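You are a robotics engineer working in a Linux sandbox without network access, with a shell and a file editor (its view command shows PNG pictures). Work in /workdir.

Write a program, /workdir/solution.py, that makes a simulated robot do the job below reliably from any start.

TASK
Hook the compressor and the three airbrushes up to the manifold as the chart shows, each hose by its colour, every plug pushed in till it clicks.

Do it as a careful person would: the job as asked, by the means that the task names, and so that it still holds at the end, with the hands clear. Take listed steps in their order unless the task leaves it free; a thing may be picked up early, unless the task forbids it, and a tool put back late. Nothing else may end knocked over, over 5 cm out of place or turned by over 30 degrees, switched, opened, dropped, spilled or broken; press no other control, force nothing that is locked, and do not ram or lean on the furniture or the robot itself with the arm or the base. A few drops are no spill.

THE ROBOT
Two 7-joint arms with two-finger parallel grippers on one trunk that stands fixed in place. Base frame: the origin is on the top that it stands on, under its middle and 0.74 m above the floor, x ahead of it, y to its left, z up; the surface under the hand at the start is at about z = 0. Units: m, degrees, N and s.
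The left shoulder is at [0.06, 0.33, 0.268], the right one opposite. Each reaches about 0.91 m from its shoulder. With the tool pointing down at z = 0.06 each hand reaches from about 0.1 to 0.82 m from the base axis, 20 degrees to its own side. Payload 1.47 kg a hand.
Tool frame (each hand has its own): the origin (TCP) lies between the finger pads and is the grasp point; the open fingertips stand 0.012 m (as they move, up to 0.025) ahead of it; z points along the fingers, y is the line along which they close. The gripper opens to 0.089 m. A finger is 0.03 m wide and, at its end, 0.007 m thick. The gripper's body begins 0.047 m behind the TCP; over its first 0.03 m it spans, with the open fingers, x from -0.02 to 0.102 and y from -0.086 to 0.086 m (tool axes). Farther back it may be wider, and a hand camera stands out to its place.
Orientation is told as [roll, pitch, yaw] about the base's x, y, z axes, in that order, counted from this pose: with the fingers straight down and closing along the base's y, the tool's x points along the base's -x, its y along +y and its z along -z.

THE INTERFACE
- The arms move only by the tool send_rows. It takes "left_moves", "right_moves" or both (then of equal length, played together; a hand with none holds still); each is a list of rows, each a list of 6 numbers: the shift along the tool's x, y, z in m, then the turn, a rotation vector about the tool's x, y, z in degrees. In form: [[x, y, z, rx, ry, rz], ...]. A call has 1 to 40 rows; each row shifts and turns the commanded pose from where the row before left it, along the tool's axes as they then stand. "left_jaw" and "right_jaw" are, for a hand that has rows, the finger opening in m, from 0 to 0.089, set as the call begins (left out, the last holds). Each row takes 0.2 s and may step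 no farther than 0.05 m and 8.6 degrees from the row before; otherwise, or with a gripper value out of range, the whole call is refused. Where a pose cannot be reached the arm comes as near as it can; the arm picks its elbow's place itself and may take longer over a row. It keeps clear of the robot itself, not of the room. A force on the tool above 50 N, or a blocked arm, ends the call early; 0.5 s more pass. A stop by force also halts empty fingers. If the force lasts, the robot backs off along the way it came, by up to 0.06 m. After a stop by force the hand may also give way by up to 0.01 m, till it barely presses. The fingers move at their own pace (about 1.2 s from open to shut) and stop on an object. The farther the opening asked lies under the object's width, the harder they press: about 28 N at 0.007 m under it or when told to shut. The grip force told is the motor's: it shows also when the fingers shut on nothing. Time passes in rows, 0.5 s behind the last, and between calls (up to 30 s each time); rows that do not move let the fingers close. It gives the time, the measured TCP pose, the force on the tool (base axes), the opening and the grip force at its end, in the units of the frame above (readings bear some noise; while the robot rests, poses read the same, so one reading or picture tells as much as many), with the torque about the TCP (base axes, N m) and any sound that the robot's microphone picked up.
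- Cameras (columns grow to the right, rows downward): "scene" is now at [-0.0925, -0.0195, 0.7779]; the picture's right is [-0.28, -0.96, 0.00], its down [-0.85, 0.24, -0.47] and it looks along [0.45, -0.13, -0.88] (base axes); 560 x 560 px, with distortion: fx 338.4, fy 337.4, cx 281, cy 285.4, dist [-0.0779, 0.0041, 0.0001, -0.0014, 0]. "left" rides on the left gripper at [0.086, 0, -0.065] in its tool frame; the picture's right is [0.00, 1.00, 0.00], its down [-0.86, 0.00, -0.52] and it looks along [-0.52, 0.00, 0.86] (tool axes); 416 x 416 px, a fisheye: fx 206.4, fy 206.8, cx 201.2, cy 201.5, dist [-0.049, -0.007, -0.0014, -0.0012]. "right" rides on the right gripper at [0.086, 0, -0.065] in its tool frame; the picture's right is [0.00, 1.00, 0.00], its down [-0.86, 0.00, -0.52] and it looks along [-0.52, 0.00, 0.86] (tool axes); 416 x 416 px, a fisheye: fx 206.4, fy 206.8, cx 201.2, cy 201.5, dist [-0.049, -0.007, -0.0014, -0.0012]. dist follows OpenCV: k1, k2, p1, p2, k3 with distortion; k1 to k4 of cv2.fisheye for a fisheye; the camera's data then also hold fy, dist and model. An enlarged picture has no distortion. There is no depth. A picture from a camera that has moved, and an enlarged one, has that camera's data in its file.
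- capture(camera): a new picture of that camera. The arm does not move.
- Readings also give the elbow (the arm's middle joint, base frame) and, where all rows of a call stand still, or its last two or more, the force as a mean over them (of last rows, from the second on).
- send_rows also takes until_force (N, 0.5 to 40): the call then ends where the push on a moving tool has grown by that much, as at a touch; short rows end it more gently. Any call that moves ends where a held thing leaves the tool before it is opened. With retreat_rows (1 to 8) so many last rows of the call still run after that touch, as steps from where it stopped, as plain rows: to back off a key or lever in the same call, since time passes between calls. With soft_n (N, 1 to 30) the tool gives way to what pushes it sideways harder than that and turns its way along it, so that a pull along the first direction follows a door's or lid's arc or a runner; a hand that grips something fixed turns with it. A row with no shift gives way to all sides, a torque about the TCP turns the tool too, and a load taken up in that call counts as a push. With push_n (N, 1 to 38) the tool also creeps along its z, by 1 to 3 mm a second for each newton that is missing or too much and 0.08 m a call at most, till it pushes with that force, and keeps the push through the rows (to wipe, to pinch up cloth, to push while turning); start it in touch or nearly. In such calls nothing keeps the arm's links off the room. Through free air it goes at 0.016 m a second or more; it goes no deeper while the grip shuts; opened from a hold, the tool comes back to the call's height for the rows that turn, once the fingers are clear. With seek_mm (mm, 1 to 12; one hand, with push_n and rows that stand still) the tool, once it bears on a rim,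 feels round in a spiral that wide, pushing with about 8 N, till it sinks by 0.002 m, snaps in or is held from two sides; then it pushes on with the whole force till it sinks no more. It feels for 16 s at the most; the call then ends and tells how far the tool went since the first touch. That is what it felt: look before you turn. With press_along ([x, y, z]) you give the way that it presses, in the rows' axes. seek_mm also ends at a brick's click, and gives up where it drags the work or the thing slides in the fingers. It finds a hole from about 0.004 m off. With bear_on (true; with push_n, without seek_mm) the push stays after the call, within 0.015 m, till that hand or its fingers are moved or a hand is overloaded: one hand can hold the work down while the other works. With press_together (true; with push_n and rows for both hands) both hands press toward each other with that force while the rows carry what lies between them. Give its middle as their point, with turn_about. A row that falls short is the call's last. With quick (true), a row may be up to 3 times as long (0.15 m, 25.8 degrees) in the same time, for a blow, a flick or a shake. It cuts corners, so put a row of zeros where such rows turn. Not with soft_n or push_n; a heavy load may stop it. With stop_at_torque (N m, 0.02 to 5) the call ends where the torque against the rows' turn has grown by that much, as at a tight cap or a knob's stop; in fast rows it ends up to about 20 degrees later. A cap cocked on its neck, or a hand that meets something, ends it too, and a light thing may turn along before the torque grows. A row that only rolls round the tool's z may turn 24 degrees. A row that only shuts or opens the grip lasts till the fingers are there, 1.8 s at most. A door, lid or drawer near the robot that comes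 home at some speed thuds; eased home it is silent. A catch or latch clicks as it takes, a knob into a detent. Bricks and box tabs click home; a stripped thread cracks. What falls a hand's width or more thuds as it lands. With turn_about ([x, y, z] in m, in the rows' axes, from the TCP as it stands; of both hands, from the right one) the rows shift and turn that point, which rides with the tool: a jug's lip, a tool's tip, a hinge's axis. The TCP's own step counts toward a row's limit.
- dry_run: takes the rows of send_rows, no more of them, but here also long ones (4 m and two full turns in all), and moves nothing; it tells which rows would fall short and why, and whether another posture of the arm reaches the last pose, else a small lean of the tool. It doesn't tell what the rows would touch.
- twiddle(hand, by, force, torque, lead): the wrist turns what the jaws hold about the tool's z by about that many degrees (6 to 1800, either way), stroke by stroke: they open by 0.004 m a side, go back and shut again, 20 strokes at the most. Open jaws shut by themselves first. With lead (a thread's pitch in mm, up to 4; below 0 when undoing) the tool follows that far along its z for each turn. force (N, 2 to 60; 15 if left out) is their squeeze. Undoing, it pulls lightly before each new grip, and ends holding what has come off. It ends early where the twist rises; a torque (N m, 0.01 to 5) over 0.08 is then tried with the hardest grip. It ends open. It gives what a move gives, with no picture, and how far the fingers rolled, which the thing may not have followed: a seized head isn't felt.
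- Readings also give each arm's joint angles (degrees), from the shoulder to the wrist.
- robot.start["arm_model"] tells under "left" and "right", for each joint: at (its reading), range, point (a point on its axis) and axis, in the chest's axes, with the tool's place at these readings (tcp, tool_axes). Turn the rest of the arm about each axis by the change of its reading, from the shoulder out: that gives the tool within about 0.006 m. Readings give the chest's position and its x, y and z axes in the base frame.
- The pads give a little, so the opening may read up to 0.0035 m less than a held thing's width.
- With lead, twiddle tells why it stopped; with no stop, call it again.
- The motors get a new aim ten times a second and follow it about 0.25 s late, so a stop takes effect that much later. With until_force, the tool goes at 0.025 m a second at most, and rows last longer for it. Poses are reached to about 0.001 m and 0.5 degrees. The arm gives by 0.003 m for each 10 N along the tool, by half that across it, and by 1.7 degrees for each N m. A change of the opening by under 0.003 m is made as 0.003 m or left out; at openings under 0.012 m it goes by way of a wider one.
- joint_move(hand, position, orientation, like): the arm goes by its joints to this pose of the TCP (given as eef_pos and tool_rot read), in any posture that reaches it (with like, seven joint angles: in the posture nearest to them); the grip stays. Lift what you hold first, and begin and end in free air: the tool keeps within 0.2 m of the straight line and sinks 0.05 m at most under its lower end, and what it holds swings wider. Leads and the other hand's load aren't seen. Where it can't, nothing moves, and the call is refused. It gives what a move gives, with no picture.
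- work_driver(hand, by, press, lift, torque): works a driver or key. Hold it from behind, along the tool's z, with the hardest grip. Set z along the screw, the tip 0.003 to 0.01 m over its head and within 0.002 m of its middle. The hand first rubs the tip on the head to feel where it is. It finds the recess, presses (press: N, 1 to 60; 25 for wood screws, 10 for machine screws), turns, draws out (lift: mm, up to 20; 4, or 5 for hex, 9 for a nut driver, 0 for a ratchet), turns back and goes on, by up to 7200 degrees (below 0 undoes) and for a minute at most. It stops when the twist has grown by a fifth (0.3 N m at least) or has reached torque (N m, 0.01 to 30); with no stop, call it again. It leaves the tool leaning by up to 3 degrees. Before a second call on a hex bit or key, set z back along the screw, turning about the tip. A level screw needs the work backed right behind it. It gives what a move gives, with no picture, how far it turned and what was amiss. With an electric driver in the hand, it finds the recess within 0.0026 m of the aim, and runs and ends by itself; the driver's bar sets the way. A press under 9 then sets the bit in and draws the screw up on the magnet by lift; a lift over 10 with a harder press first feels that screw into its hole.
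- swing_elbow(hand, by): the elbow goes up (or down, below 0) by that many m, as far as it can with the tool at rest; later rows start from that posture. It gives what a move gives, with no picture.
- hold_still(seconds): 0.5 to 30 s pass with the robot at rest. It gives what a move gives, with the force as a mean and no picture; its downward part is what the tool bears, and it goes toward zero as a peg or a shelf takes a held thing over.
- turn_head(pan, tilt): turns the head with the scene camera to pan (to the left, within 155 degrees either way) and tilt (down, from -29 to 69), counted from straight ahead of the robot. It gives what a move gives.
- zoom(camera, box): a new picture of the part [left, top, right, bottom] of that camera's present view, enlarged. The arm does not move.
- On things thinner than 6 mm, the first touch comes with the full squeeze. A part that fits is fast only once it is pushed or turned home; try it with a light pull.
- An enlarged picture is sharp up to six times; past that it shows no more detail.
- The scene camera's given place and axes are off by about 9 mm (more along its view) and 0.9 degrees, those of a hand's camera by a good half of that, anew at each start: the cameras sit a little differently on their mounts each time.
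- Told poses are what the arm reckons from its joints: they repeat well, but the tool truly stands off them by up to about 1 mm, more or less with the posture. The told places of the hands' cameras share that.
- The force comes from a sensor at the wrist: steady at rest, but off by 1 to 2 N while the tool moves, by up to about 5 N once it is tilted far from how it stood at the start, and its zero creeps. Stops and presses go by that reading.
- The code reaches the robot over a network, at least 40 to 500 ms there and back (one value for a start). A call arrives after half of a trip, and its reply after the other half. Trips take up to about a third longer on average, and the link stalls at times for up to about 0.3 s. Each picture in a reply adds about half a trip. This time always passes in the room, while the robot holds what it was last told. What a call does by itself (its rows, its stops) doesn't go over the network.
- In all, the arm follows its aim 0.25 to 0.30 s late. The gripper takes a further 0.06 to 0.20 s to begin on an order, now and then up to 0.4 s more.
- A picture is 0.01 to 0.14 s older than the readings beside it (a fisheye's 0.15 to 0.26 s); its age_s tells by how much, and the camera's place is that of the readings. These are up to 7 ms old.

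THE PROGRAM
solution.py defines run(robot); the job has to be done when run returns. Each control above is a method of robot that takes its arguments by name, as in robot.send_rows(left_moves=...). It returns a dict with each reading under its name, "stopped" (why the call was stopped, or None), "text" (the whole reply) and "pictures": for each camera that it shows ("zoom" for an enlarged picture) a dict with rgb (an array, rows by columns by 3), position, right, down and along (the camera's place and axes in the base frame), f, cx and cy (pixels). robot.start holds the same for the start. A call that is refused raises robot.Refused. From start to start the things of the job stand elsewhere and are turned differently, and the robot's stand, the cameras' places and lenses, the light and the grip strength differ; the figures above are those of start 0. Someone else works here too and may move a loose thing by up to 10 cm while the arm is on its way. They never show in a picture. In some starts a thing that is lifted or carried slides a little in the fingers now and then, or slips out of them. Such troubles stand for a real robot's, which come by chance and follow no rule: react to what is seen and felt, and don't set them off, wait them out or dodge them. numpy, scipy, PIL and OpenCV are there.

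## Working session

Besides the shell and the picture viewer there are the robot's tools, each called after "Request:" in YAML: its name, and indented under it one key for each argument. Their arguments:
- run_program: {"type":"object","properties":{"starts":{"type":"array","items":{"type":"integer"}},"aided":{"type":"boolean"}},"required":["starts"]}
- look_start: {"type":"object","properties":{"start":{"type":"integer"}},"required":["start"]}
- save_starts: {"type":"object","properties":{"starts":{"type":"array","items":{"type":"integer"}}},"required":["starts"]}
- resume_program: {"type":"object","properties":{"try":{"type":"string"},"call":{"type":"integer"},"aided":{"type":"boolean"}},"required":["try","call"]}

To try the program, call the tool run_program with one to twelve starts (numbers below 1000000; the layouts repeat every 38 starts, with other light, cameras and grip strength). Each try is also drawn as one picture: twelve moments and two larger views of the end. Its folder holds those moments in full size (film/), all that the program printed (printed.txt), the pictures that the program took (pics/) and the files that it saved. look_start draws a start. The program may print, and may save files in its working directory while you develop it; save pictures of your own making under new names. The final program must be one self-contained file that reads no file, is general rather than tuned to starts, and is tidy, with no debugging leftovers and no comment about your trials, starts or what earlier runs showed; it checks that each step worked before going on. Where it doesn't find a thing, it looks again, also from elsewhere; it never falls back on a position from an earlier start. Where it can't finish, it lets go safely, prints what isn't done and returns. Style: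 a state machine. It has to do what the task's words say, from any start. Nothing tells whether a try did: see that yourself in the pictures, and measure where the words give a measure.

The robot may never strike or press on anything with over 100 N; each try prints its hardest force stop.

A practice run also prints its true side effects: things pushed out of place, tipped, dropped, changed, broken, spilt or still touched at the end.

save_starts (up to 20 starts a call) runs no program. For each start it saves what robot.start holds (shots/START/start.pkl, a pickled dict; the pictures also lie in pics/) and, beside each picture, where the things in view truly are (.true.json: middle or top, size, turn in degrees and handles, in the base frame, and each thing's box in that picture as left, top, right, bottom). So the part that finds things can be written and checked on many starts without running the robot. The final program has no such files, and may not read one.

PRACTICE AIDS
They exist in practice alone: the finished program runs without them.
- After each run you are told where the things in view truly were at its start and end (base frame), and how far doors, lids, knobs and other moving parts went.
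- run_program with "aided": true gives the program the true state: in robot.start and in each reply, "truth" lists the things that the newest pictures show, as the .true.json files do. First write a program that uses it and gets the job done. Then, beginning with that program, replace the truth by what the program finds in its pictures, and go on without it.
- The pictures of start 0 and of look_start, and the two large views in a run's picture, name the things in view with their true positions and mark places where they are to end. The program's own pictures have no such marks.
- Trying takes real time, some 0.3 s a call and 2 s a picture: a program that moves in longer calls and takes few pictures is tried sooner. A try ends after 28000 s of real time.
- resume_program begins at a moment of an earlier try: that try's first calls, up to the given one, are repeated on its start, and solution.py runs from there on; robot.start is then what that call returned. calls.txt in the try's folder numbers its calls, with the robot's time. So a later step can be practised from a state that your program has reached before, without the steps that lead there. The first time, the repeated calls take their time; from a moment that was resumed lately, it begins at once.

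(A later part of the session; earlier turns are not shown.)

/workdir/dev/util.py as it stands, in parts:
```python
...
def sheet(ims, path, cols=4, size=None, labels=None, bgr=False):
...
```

Request:
run_program:
  starts: [2,10,11,13,14,15,16,17,18,19]
  aided: true

```text
start 2: the program ran to its end; ended at 38 s after 37 calls; force stops 0; side effects: none; picture: runs/012_start2/film.png
truly, at the start (base frame, m): black airbrush hose middle [0.334, -0.028, 0.004]; black hose plug middle [0.352, 0.195, 0.007], turned -4.0 degrees; black hose plug middle [0.317, -0.25, 0.007], turned -4.0 degrees; pink airbrush hose middle [0.385, -0.288, 0.004]; pink hose plug middle [0.372, 0.01, 0.007], turned 3.0 degrees; pink hose plug middle [0.398, -0.585, 0.007], turned 3.0 degrees; blue airbrush hose middle [0.242, -0.202, 0.004]; blue hose plug middle [0.233, 0.096, 0.007], turned 2.0 degrees; blue hose plug middle [0.252, -0.5, 0.007], turned 2.0 degrees; teal airbrush hose middle [0.162, -0.124, 0.003]; teal hose plug middle [0.118, 0.216, 0.007], turned 7.0 degrees; teal hose plug middle [0.207, -0.464, 0.007], turned 7.0 degrees; bench compressor middle [0.614, 0.12, 0.061], turned -88.0 degrees; pink airbrush middle [0.468, -0.32, 0.103], turned -90.0 degrees; hook-up chart middle [0.61, -0.326, 0.188], turned -92.0 degrees; teal airbrush middle [0.468, -0.49, 0.103], turned -90.0 degrees
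truly, at the end (base frame, m): black airbrush hose middle [0.334, -0.028, 0.004]; black hose plug middle [0.352, 0.195, 0.007], turned -4.0 degrees; black hose plug middle [0.317, -0.25, 0.007], turned -4.0 degrees; pink airbrush hose middle [0.385, -0.288, 0.004]; pink hose plug middle [0.372, 0.01, 0.007], turned 3.0 degrees; pink hose plug middle [0.398, -0.585, 0.007], turned 3.0 degrees; blue airbrush hose middle [0.242, -0.202, 0.004]; blue hose plug middle [0.233, 0.096, 0.007], turned 2.0 degrees; blue hose plug middle [0.252, -0.5, 0.007], turned 2.0 degrees; teal airbrush hose middle [0.162, -0.124, 0.003]; teal hose plug middle [0.118, 0.216, 0.007], turned 7.0 degrees; teal hose plug middle [0.207, -0.464, 0.007], turned 7.0 degrees; bench compressor middle [0.614, 0.12, 0.061], turned -88.0 degrees

start 10: the program ran to its end; ended at 35 s after 35 calls; force stops 0; side effects: none; picture: runs/012_start10/film.png
truly, at the start (base frame, m): black airbrush hose middle [0.454, 0.088, 0.004]; black hose plug middle [0.426, 0.309, 0.007], turned 6.0 degrees; black hose plug middle [0.482, -0.133, 0.007], turned 7.0 degrees; pink airbrush hose middle [0.412, -0.103, 0.004]; pink hose plug middle [0.458, 0.191, 0.008], turned -20.0 degrees; pink hose plug middle [0.377, -0.399, 0.007], turned -7.0 degrees; blue airbrush hose middle [0.302, -0.172, 0.004]; blue hose plug middle [0.28, 0.126, 0.007], turned 4.0 degrees; blue hose plug middle [0.324, -0.469, 0.007], turned 4.0 degrees; teal airbrush hose middle [0.193, 0.027, 0.003]; teal hose plug middle [0.214, 0.369, 0.007], turned -4.0 degrees; teal hose plug middle [0.172, -0.316, 0.007], turned -3.0 degrees; pink airbrush middle [0.518, -0.22, 0.103], turned -90.0 degrees; blue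 airbrush middle [0.518, -0.305, 0.103], turned -90.0 degrees; teal airbrush middle [0.518, -0.39, 0.103], turned -90.0 degrees; hook-up chart middle [0.675, -0.121, 0.188], turned -86.0 degrees
truly, at the end (base frame, m): black airbrush hose middle [0.454, 0.088, 0.004]; black hose plug middle [0.426, 0.309, 0.007], turned 6.0 degrees; black hose plug middle [0.482, -0.133, 0.007], turned 7.0 degrees; pink airbrush hose middle [0.412, -0.103, 0.004]; pink hose plug middle [0.458, 0.191, 0.008], turned -20.0 degrees; pink hose plug middle [0.377, -0.399, 0.007], turned -7.0 degrees; blue airbrush hose middle [0.302, -0.172, 0.004]; blue hose plug middle [0.28, 0.126, 0.007], turned 4.0 degrees; blue hose plug middle [0.324, -0.469, 0.007], turned 4.0 degrees; teal airbrush hose middle [0.193, 0.027, 0.003]; teal hose plug middle [0.214, 0.369, 0.007], turned -4.0 degrees; teal hose plug middle [0.172, -0.316, 0.007], turned -3.0 degrees; pink airbrush middle [0.518, -0.22, 0.103], turned -90.0 degrees; hook-up chart middle [0.675, -0.121, 0.188], turned -86.0 degrees; blue airbrush middle [0.518, -0.305, 0.103], turned -90.0 degrees; bench compressor middle [0.596, 0.249, 0.061], turned -80.0 degrees

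start 11: the program ran to its end; ended at 54 s after 37 calls; force stops 0; side effects: none; picture: runs/012_start11/film.png
truly, at the start (base frame, m): black airbrush hose middle [0.451, 0.023, 0.004]; black hose plug middle [0.431, 0.245, 0.007], turned 5.0 degrees; black hose plug middle [0.471, -0.199, 0.007], turned 5.0 degrees; pink airbrush hose middle [0.395, -0.144, 0.005]; pink hose plug middle [0.428, 0.148, 0.007], turned 2.0 degrees; pink hose plug middle [0.385, -0.438, 0.007], turned 11.0 degrees; blue airbrush hose middle [0.384, -0.085, 0.004]; blue hose plug middle [0.337, 0.208, 0.007], turned 6.0 degrees; blue hose plug middle [0.439, -0.375, 0.007], turned 4.0 degrees; teal airbrush hose middle [0.216, -0.009, 0.003]; teal hose plug middle [0.233, 0.333, 0.007], turned -3.0 degrees; teal hose plug middle [0.2, -0.352, 0.007], turned -3.0 degrees; teal airbrush middle [0.518, -0.44, 0.103], turned -90.0 degrees; blue airbrush middle [0.518, -0.355, 0.103], turned -90.0 degrees; pink airbrush middle [0.518, -0.27, 0.103], turned -90.0 degrees; bench compressor middle [0.62, 0.176, 0.061], turned -70.0 degrees
truly, at the end (base frame, m): black airbrush hose middle [0.451, 0.023, 0.004]; black hose plug middle [0.431, 0.245, 0.007], turned 5.0 degrees; black hose plug middle [0.471, -0.199, 0.007], turned 5.0 degrees; pink airbrush hose middle [0.395, -0.144, 0.005]; pink hose plug middle [0.428, 0.148, 0.007], turned 2.0 degrees; pink hose plug middle [0.385, -0.438, 0.007], turned 11.0 degrees; blue airbrush hose middle [0.384, -0.085, 0.004]; blue hose plug middle [0.337, 0.208, 0.007], turned 6.0 degrees; blue hose plug middle [0.439, -0.375, 0.007], turned 4.0 degrees; teal airbrush hose middle [0.216, -0.009, 0.003]; teal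 hose plug middle [0.233, 0.333, 0.007], turned -3.0 degrees; teal hose plug middle [0.2, -0.352, 0.007], turned -3.0 degrees; bench compressor middle [0.62, 0.176, 0.061], turned -70.0 degrees; hook-up chart middle [0.677, -0.148, 0.188], turned -90.0 degrees; pink airbrush middle [0.518, -0.27, 0.103], turned -90.0 degrees

start 13: the program ran to its end; ended at 42 s after 37 calls; force stops 0; side effects: none; picture: runs/012_start13/film.png
truly, at the start (base frame, m): black airbrush hose middle [0.415, -0.03, 0.004]; black hose plug middle [0.401, 0.193, 0.007], turned 4.0 degrees; black hose plug middle [0.43, -0.253, 0.007], turned 4.0 degrees; pink airbrush hose middle [0.351, -0.187, 0.005]; pink hose plug middle [0.173, 0.032, 0.007], turned 59.0 degrees; pink hose plug middle [0.413, -0.468, 0.007], turned 3.0 degrees; blue airbrush hose middle [0.394, -0.04, 0.008]; blue hose plug middle [0.345, 0.251, 0.008], turned 3.0 degrees; blue hose plug middle [0.366, -0.324, 0.008], turned -30.0 degrees; teal airbrush hose middle [0.325, -0.004, 0.003]; teal hose plug middle [0.389, 0.331, 0.007], turned -3.0 degrees; teal hose plug middle [0.257, -0.338, 0.007], turned -12.0 degrees; pink airbrush middle [0.518, -0.22, 0.103], turned -90.0 degrees; blue airbrush middle [0.518, -0.305, 0.103], turned -90.0 degrees; bench compressor middle [0.628, 0.178, 0.061], turned -72.0 degrees; teal airbrush middle [0.518, -0.39, 0.103], turned -90.0 degrees
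truly, at the end (base frame, m): black airbrush hose middle [0.415, -0.03, 0.004]; black hose plug middle [0.401, 0.193, 0.007], turned 4.0 degrees; black hose plug middle [0.43, -0.253, 0.007], turned 4.0 degrees; pink airbrush hose middle [0.351, -0.187, 0.005]; pink hose plug middle [0.173, 0.032, 0.007], turned 59.0 degrees; pink hose plug middle [0.413, -0.468, 0.007], turned 3.0 degrees; blue airbrush hose middle [0.394, -0.04, 0.008]; blue hose plug middle [0.345, 0.251, 0.008], turned 3.0 degrees; blue hose plug middle [0.366, -0.324, 0.008], turned -30.0 degrees; teal airbrush hose middle [0.325, -0.004, 0.003]; teal hose plug middle [0.389, 0.331, 0.007], turned -3.0 degrees; teal hose plug middle [0.257, -0.338, 0.007], turned -12.0 degrees; bench compressor middle [0.628, 0.178, 0.061], turned -72.0 degrees; pink airbrush middle [0.518, -0.22, 0.103], turned -90.0 degrees; hook-up chart middle [0.676, -0.167, 0.188], turned -94.0 degrees; blue airbrush middle [0.518, -0.305, 0.103], turned -90.0 degrees

start 14: the program ran to its end; ended at 41 s after 35 calls; force stops 0; side effects: none; picture: runs/012_start14/film.png
truly, at the start (base frame, m): black airbrush hose middle [0.353, -0.072, 0.004]; black hose plug middle [0.385, 0.143, 0.007], turned -21.0 degrees; black hose plug middle [0.386, -0.289, 0.007], turned 17.0 degrees; pink airbrush hose middle [0.343, -0.067, 0.007]; pink hose plug middle [0.331, 0.23, 0.007], turned 1.0 degrees; pink hose plug middle [0.407, -0.353, 0.009], turned 11.0 degrees; blue airbrush hose middle [0.392, -0.147, 0.007]; blue hose plug middle [0.448, 0.145, 0.008], turned 168.0 degrees; blue hose plug middle [0.345, -0.441, 0.007], turned 171.0 degrees; teal airbrush hose middle [0.235, -0.036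, 0.003]; teal hose plug middle [0.294, 0.302, 0.007], turned -10.0 degrees; teal hose plug middle [0.177, -0.374, 0.007], turned -10.0 degrees; pink airbrush middle [0.518, -0.22, 0.103], turned -90.0 degrees; blue airbrush middle [0.518, -0.305, 0.103], turned -90.0 degrees; teal airbrush middle [0.518, -0.39, 0.103], turned -90.0 degrees; hook-up chart middle [0.693, -0.174, 0.188], turned -93.0 degrees
truly, at the end (base frame, m): black airbrush hose middle [0.353, -0.072, 0.004]; black hose plug middle [0.385, 0.143, 0.007], turned -21.0 degrees; black hose plug middle [0.386, -0.289, 0.007], turned 17.0 degrees; pink airbrush hose middle [0.343, -0.067, 0.007]; pink hose plug middle [0.331, 0.23, 0.007], turned 1.0 degrees; pink hose plug middle [0.407, -0.353, 0.009], turned 11.0 degrees; blue airbrush hose middle [0.392, -0.147, 0.007]; blue hose plug middle [0.448, 0.145, 0.008], turned 168.0 degrees; blue hose plug middle [0.345, -0.441, 0.007], turned 171.0 degrees; teal airbrush hose middle [0.235, -0.036, 0.003]; teal hose plug middle [0.294, 0.302, 0.007], turned -10.0 degrees; teal hose plug middle [0.177, -0.374, 0.007], turned -10.0 degrees; pink airbrush middle [0.518, -0.22, 0.103], turned -90.0 degrees; hook-up chart middle [0.693, -0.174, 0.188], turned -93.0 degrees; blue airbrush middle [0.518, -0.305, 0.103], turned -90.0 degrees; bench compressor middle [0.584, 0.2, 0.061], turned -103.0 degrees

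start 15: the program ran to its end; ended at 44 s after 35 calls; force stops 0; side effects: none; picture: runs/012_start15/film.png
truly, at the start (base frame, m): black airbrush hose middle [0.456, -0.042, 0.004]; black hose plug middle [0.484, 0.179, 0.007], turned -7.0 degrees; black hose plug middle [0.429, -0.264, 0.007], turned -7.0 degrees; pink airbrush hose middle [0.429, -0.033, 0.004]; pink hose plug middle [0.481, 0.261, 0.007], turned -10.0 degrees; pink hose plug middle [0.377, -0.326, 0.007], turned -10.0 degrees; blue airbrush hose middle [0.323, -0.171, 0.004]; blue hose plug middle [0.317, 0.127, 0.007], turned 1.0 degrees; blue hose plug middle [0.329, -0.469, 0.007], turned 1.0 degrees; teal airbrush hose middle [0.205, -0.046, 0.003]; teal hose plug middle [0.217, 0.297, 0.007], turned -2.0 degrees; teal hose plug middle [0.193, -0.389, 0.007], turned -2.0 degrees; pink airbrush middle [0.518, -0.22, 0.103], turned -90.0 degrees; blue airbrush middle [0.518, -0.305, 0.103], turned -90.0 degrees; teal airbrush middle [0.518, -0.39, 0.103], turned -90.0 degrees; hook-up chart middle [0.68, -0.122, 0.188], turned -97.0 degrees
truly, at the end (base frame, m): black airbrush hose middle [0.456, -0.042, 0.004]; black hose plug middle [0.484, 0.179, 0.007], turned -7.0 degrees; black hose plug middle [0.429, -0.264, 0.007], turned -7.0 degrees; pink airbrush hose middle [0.429, -0.033, 0.004]; pink hose plug middle [0.481, 0.261, 0.007], turned -10.0 degrees; pink hose plug middle [0.377, -0.326, 0.007], turned -10.0 degrees; blue airbrush hose middle [0.323, -0.171, 0.004]; blue hose plug middle [0.317, 0.127, 0.007], turned 1.0 degrees; blue hose plug middle [0.329, -0.469, 0.007], turned 1.0 degrees; teal airbrush hose middle [0.205, -0.046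, 0.003]; teal hose plug middle [0.217, 0.297, 0.007], turned -2.0 degrees; teal hose plug middle [0.193, -0.389, 0.007], turned -2.0 degrees; pink airbrush middle [0.518, -0.22, 0.103], turned -90.0 degrees; hook-up chart middle [0.68, -0.122, 0.188], turned -97.0 degrees; blue airbrush middle [0.518, -0.305, 0.103], turned -90.0 degrees; teal airbrush middle [0.518, -0.39, 0.103], turned -90.0 degrees

start 16: the program ran to its end; ended at 36 s after 35 calls; force stops 0; side effects: none; picture: runs/012_start16/film.png
truly, at the start (base frame, m): black airbrush hose middle [0.399, 0.039, 0.004]; black hose plug middle [0.418, 0.261, 0.007], turned -5.0 degrees; black hose plug middle [0.381, -0.184, 0.007], turned -5.0 degrees; pink airbrush hose middle [0.445, -0.182, 0.004]; pink hose plug middle [0.437, 0.116, 0.007], turned 2.0 degrees; pink hose plug middle [0.454, -0.48, 0.007], turned 2.0 degrees; blue airbrush hose middle [0.311, -0.062, 0.005]; blue hose plug middle [0.342, 0.234, 0.007], turned -7.0 degrees; blue hose plug middle [0.257, -0.353, 0.008], turned -26.0 degrees; teal airbrush hose middle [0.272, -0.134, 0.003]; teal hose plug middle [0.251, 0.208, 0.007], turned 4.0 degrees; teal hose plug middle [0.294, -0.476, 0.007], turned 2.0 degrees; pink airbrush middle [0.518, -0.22, 0.103], turned -90.0 degrees; bench compressor middle [0.547, 0.24, 0.061], turned -89.0 degrees; blue airbrush middle [0.518, -0.305, 0.103], turned -90.0 degrees; hook-up chart middle [0.654, -0.126, 0.188], turned -89.0 degrees
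truly, at the end (base frame, m): black airbrush hose middle [0.399, 0.039, 0.004]; black hose plug middle [0.418, 0.261, 0.007], turned -5.0 degrees; black hose plug middle [0.381, -0.184, 0.007], turned -5.0 degrees; pink airbrush hose middle [0.445, -0.182, 0.004]; pink hose plug middle [0.437, 0.116, 0.007], turned 2.0 degrees; pink hose plug middle [0.454, -0.48, 0.007], turned 2.0 degrees; blue airbrush hose middle [0.311, -0.062, 0.005]; blue hose plug middle [0.342, 0.234, 0.007], turned -7.0 degrees; blue hose plug middle [0.257, -0.353, 0.008], turned -26.0 degrees; teal airbrush hose middle [0.272, -0.134, 0.003]; teal hose plug middle [0.251, 0.208, 0.007], turned 4.0 degrees; teal hose plug middle [0.294, -0.476, 0.007], turned 2.0 degrees; pink airbrush middle [0.518, -0.22, 0.103], turned -90.0 degrees; hook-up chart middle [0.654, -0.126, 0.188], turned -89.0 degrees; blue airbrush middle [0.518, -0.305, 0.103], turned -90.0 degrees; bench compressor middle [0.547, 0.24, 0.061], turned -89.0 degrees

start 17: the program ran to its end; ended at 35 s after 35 calls; force stops 0; side effects: none; picture: runs/012_start17/film.png
truly, at the start (base frame, m): black airbrush hose middle [0.414, 0.048, 0.004]; black hose plug middle [0.447, 0.269, 0.007], turned -8.0 degrees; black hose plug middle [0.383, -0.173, 0.007], turned -8.0 degrees; pink airbrush hose middle [0.316, -0.02, 0.004]; pink hose plug middle [0.315, 0.278, 0.007], turned 0.0 degrees; pink hose plug middle [0.318, -0.318, 0.007], turned 0.0 degrees; blue airbrush hose middle [0.271, -0.127, 0.004]; blue hose plug middle [0.252, 0.17, 0.007], turned 4.0 degrees; blue hose plug middle [0.291, -0.424, 0.007], turned 4.0 degrees; teal airbrush hose middle [0.213, -0.106, 0.003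]; teal hose plug middle [0.217, 0.237, 0.007], turned -1.0 degrees; teal hose plug middle [0.21, -0.449, 0.007], turned -1.0 degrees; pink airbrush middle [0.468, -0.17, 0.103], turned -90.0 degrees; blue airbrush middle [0.468, -0.255, 0.103], turned -90.0 degrees; teal airbrush middle [0.468, -0.34, 0.103], turned -90.0 degrees; hook-up chart middle [0.623, -0.13, 0.188], turned -86.0 degrees
truly, at the end (base frame, m): black airbrush hose middle [0.414, 0.048, 0.004]; black hose plug middle [0.447, 0.269, 0.007], turned -8.0 degrees; black hose plug middle [0.383, -0.173, 0.007], turned -8.0 degrees; pink airbrush hose middle [0.316, -0.02, 0.004]; pink hose plug middle [0.315, 0.278, 0.007], turned 0.0 degrees; pink hose plug middle [0.318, -0.318, 0.007], turned 0.0 degrees; blue airbrush hose middle [0.271, -0.127, 0.004]; blue hose plug middle [0.252, 0.17, 0.007], turned 4.0 degrees; blue hose plug middle [0.291, -0.424, 0.007], turned 4.0 degrees; teal airbrush hose middle [0.213, -0.106, 0.003]; teal hose plug middle [0.217, 0.237, 0.007], turned -1.0 degrees; teal hose plug middle [0.21, -0.449, 0.007], turned -1.0 degrees; pink airbrush middle [0.468, -0.17, 0.103], turned -90.0 degrees; hook-up chart middle [0.623, -0.13, 0.188], turned -86.0 degrees; blue airbrush middle [0.468, -0.255, 0.103], turned -90.0 degrees; bench compressor middle [0.604, 0.251, 0.061], turned -94.0 degrees

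start 18: the program ran to its end; ended at 41 s after 37 calls; force stops 0; side effects: none; picture: runs/012_start18/film.png
truly, at the start (base frame, m): black airbrush hose middle [0.414, -0.111, 0.004]; black hose plug middle [0.427, 0.112, 0.007], turned -3.0 degrees; black hose plug middle [0.401, -0.333, 0.007], turned -3.0 degrees; pink airbrush hose middle [0.354, -0.208, 0.004]; pink hose plug middle [0.351, 0.09, 0.007], turned 1.0 degrees; pink hose plug middle [0.358, -0.506, 0.007], turned 1.0 degrees; blue airbrush hose middle [0.282, -0.243, 0.004]; blue hose plug middle [0.273, 0.055, 0.007], turned 2.0 degrees; blue hose plug middle [0.292, -0.541, 0.007], turned 2.0 degrees; teal airbrush hose middle [0.223, -0.209, 0.003]; teal hose plug middle [0.239, 0.134, 0.007], turned -3.0 degrees; teal hose plug middle [0.208, -0.552, 0.007], turned -3.0 degrees; pink airbrush middle [0.518, -0.32, 0.103], turned -90.0 degrees; bench compressor middle [0.598, 0.083, 0.061], turned -116.0 degrees; blue airbrush middle [0.518, -0.405, 0.103], turned -90.0 degrees; teal airbrush middle [0.518, -0.49, 0.103], turned -90.0 degrees
truly, at the end (base frame, m): black airbrush hose middle [0.414, -0.111, 0.004]; black hose plug middle [0.427, 0.112, 0.007], turned -3.0 degrees; black hose plug middle [0.401, -0.333, 0.007], turned -3.0 degrees; pink airbrush hose middle [0.354, -0.208, 0.004]; pink hose plug middle [0.351, 0.09, 0.007], turned 1.0 degrees; pink hose plug middle [0.358, -0.506, 0.007], turned 1.0 degrees; blue airbrush hose middle [0.282, -0.243, 0.004]; blue hose plug middle [0.273, 0.055, 0.007], turned 2.0 degrees; blue hose plug middle [0.292, -0.541, 0.007], turned 2.0 degrees; teal airbrush hose middle [0.223, -0.209, 0.003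]; teal hose plug middle [0.239, 0.134, 0.007], turned -3.0 degrees; bench compressor middle [0.598, 0.083, 0.061], turned -116.0 degrees

start 19: the program ran to its end; ended at 54 s after 37 calls; force stops 0; side effects: none; picture: runs/012_start19/film.png
truly, at the start (base frame, m): black airbrush hose middle [0.403, -0.031, 0.004]; black hose plug middle [0.392, 0.191, 0.007], turned 3.0 degrees; black hose plug middle [0.432, -0.252, 0.007], turned 12.0 degrees; pink airbrush hose middle [0.409, -0.195, 0.005]; pink hose plug middle [0.464, 0.097, 0.007], turned -12.0 degrees; pink hose plug middle [0.408, -0.488, 0.007], turned 14.0 degrees; blue airbrush hose middle [0.334, -0.087, 0.004]; blue hose plug middle [0.293, 0.209, 0.007], turned 8.0 degrees; blue hose plug middle [0.374, -0.382, 0.007], turned 7.0 degrees; teal airbrush hose middle [0.259, -0.007, 0.003]; teal hose plug middle [0.271, 0.336, 0.007], turned -2.0 degrees; teal hose plug middle [0.248, -0.35, 0.007], turned -2.0 degrees; pink airbrush middle [0.518, -0.22, 0.103], turned -90.0 degrees; blue airbrush middle [0.518, -0.305, 0.103], turned -90.0 degrees; teal airbrush middle [0.518, -0.39, 0.103], turned -90.0 degrees; hook-up chart middle [0.67, -0.136, 0.188], turned -90.0 degrees
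truly, at the end (base frame, m): black airbrush hose middle [0.403, -0.031, 0.004]; black hose plug middle [0.392, 0.191, 0.007], turned 3.0 degrees; black hose plug middle [0.432, -0.252, 0.007], turned 12.0 degrees; pink airbrush hose middle [0.409, -0.195, 0.005]; pink hose plug middle [0.464, 0.097, 0.007], turned -12.0 degrees; pink hose plug middle [0.408, -0.488, 0.007], turned 14.0 degrees; blue airbrush hose middle [0.334, -0.087, 0.004]; blue hose plug middle [0.293, 0.209, 0.007], turned 8.0 degrees; blue hose plug middle [0.374, -0.382, 0.007], turned 7.0 degrees; teal airbrush hose middle [0.259, -0.007, 0.003]; teal hose plug middle [0.271, 0.336, 0.007], turned -2.0 degrees; teal hose plug middle [0.248, -0.35, 0.007], turned -2.0 degrees; bench compressor middle [0.587, 0.22, 0.061], turned -56.0 degrees; hook-up chart middle [0.67, -0.136, 0.188], turned -90.0 degrees; pink airbrush middle [0.518, -0.22, 0.103], turned -90.0 degrees; blue airbrush middle [0.518, -0.305, 0.103], turned -90.0 degrees
```

```bash
cd /workdir && cat > dev/data.py <<'E'
import pickle, glob, sys, os
sys.path.insert(0,'/workdir/src'); sys.path.insert(0,'/workdir/dev')
def load(k):
    for r in ('012','011','010'):
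        f='/workdir/runs/%s_start%d/P.pkl'%(r,k)
        if os.path.exists(f): return pickle.load(open(f,'rb'))
def start(k): return pickle.load(open('/workdir/shots/%d/start.pkl'%k,'rb'))
E
python - <<'E'
import sys; sys.path.insert(0,'dev')
from data import *; from util import *
Ps=[load(k) for k in range(20)]
sheet([P['scene']['rgb'] for P in Ps[:12]],'v/scenes_a.png',cols=4,size=480,labels=list(range(12)))
sheet([P['scene']['rgb'] for P in Ps[12:]],'v/scenes_b.png',cols=4,size=480,labels=list(range(12,20)))
E
```

```text
(no output)
```

View /workdir/v/scenes_a.png

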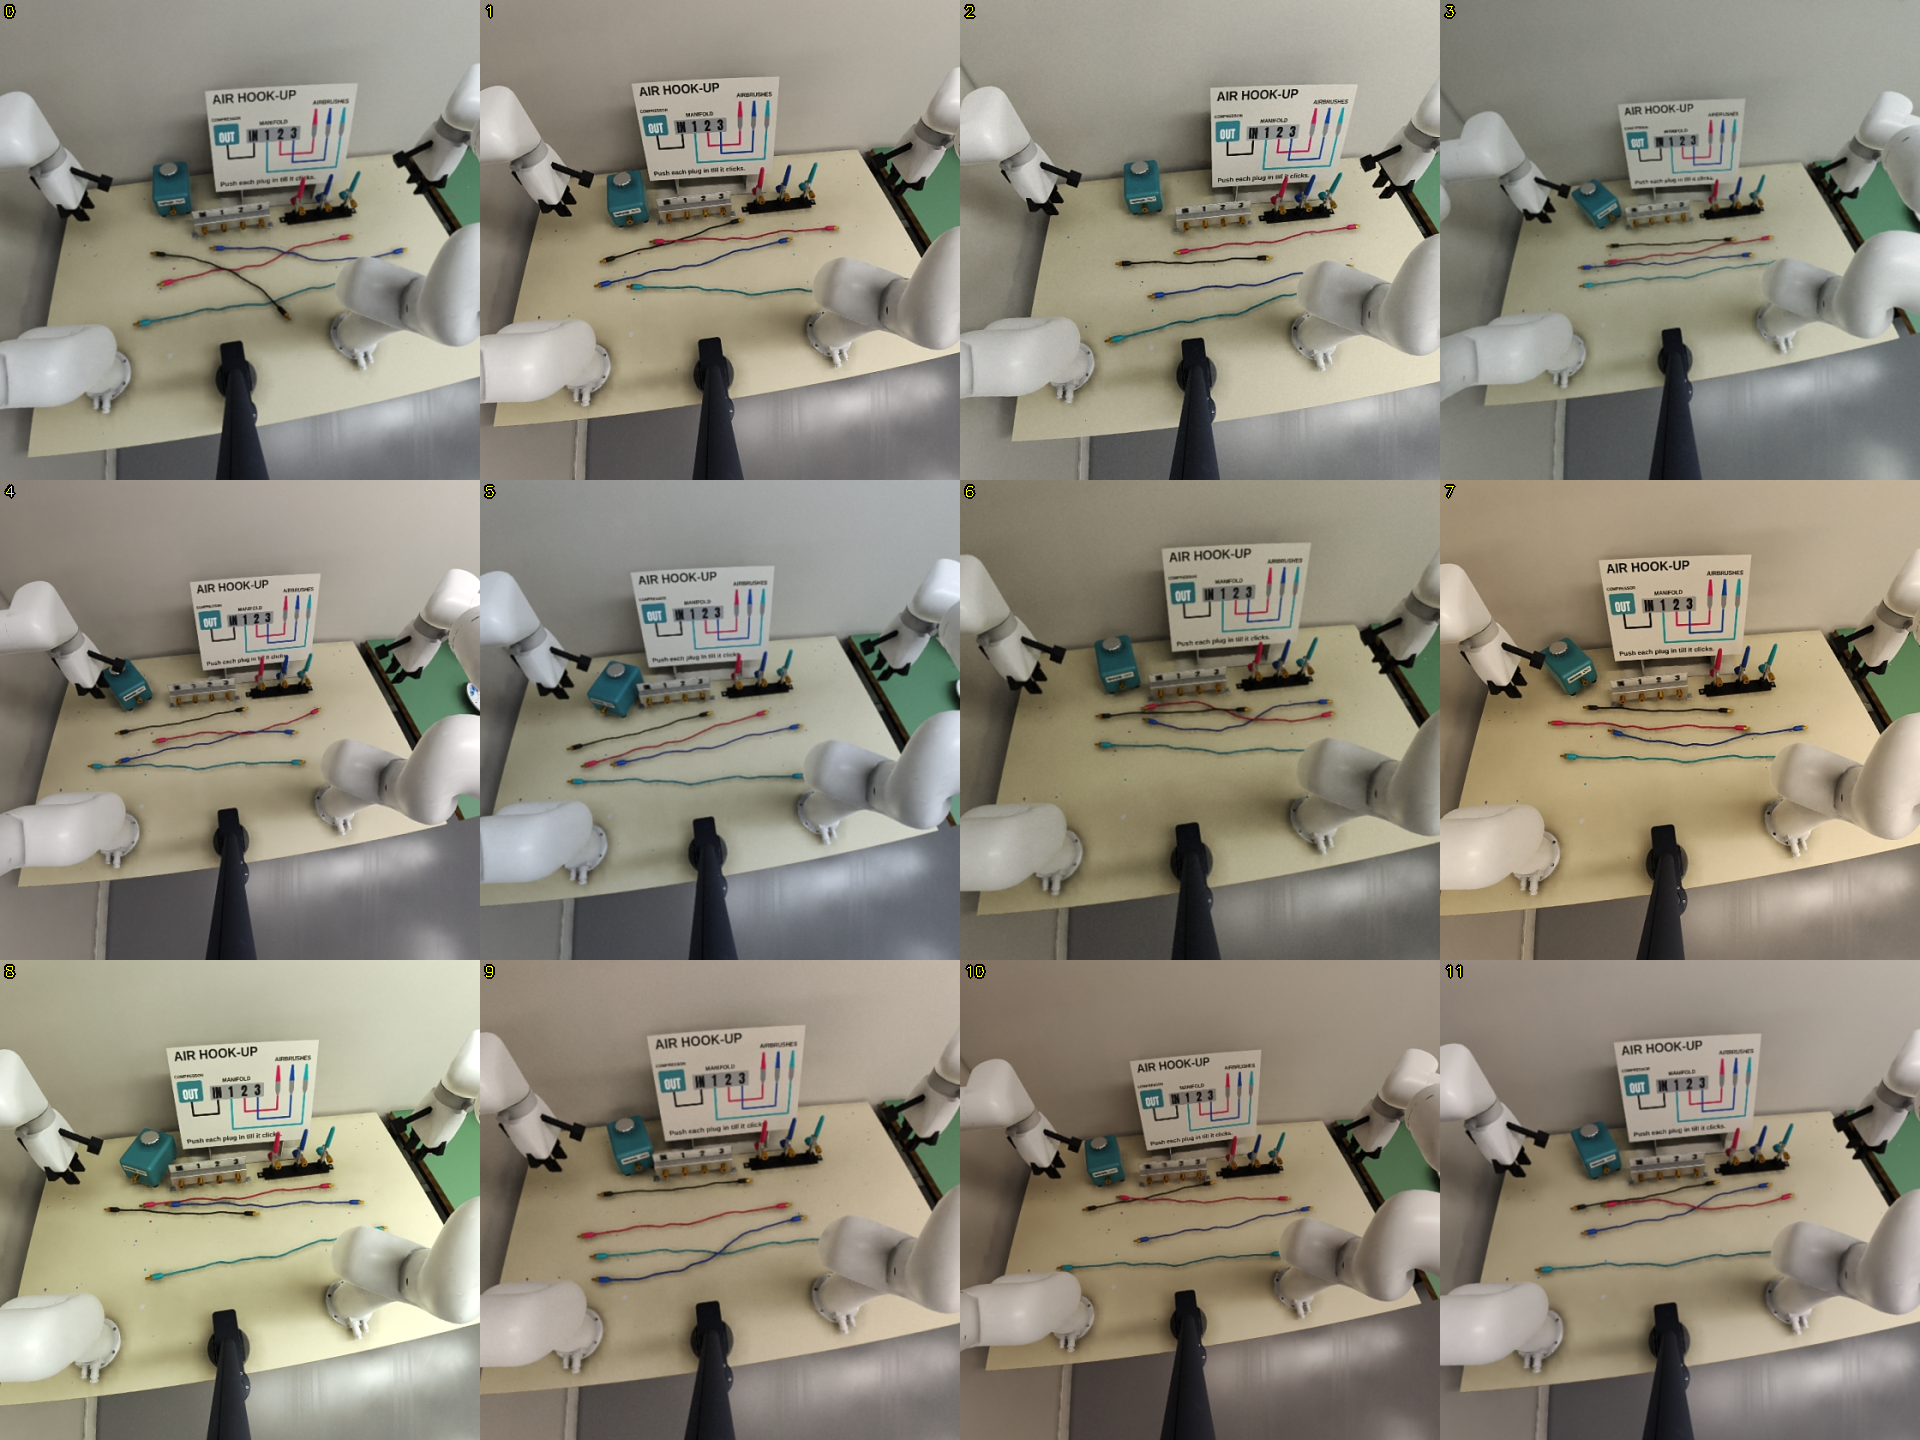

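```bash
cd /workdir && python - <<'E'
import sys; sys.path.insert(0,'dev')
from data import *; from util import *
for r in ('005','006','007'):
    P=pickle.load(open('runs/%s_start0/P.pkl'%r,'rb')); print(r,list(P.keys()))
P=pickle.load(open('runs/007_start0/P.pkl','rb'))
Q=pickle.load(open('runs/006_start0/P.pkl','rb'))
ks=[k for k in P if isinstance(P[k],dict) and 'rgb' in P[k]]
ims=[P[k]['rgb'] for k in ks]; 
ks2=[k for k in Q if isinstance(Q[k],dict) and 'rgb' in Q[k]]
sheet((ims+[Q[k]['rgb'] for k in ks2])[:12],'v/inhand.png',cols=4,size=416,labels=(ks+ks2)[:12])
for k in ks: print(k,P[k]['f'],P[k].get('pos'),P[k].get('rot'))
E
```

```text
005 ['above', 'low', 'shut', 'lift', 'front', 'frontS', 'full', 'scene', 'side', 'near', 'side2', 'touch', 'seek', 'side3']
006 ['aabove', 'ashut', 'alift', 'afront', 'afrontS', 'ascene', 'anear', 'atouch', 'aseek', 'aopen', 'ascene2', 'babove', 'bshut', 'blift', 'bfront', 'bfrontS', 'bscene', 'bnear', 'btouch', 'bseek', 'bopen', 'bscene2', 'cabove', 'cshut', 'clift', 'cfront', 'cfrontS', 'cscene', 'cnear', 'ctouch', 'cseek', 'copen', 'cscene2']
007 ['anear', 'aseek', 'aopen', 'cnear', 'cseek', 'copen']
anear 859.8 [0.3892, -0.0849, 0.0746] [-0.4, 0.0, 0.2]
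aseek 918.3 [0.4057, -0.0856, 0.0739] [0.5, 1.3, -0.3]
aopen 918.3 [0.4055, -0.0853, 0.0735] [-0.1, 0.5, -0.1]
cnear 859.8 [0.4909, 0.1299, 0.0736] [0.3, -0.1, 0.1]
cseek 949.1 [0.5151, 0.1291, 0.0733] [0.6, 0.8, -0.1]
copen 949.1 [0.5149, 0.1292, 0.0729] [0.2, -0.2, 0.0]
```

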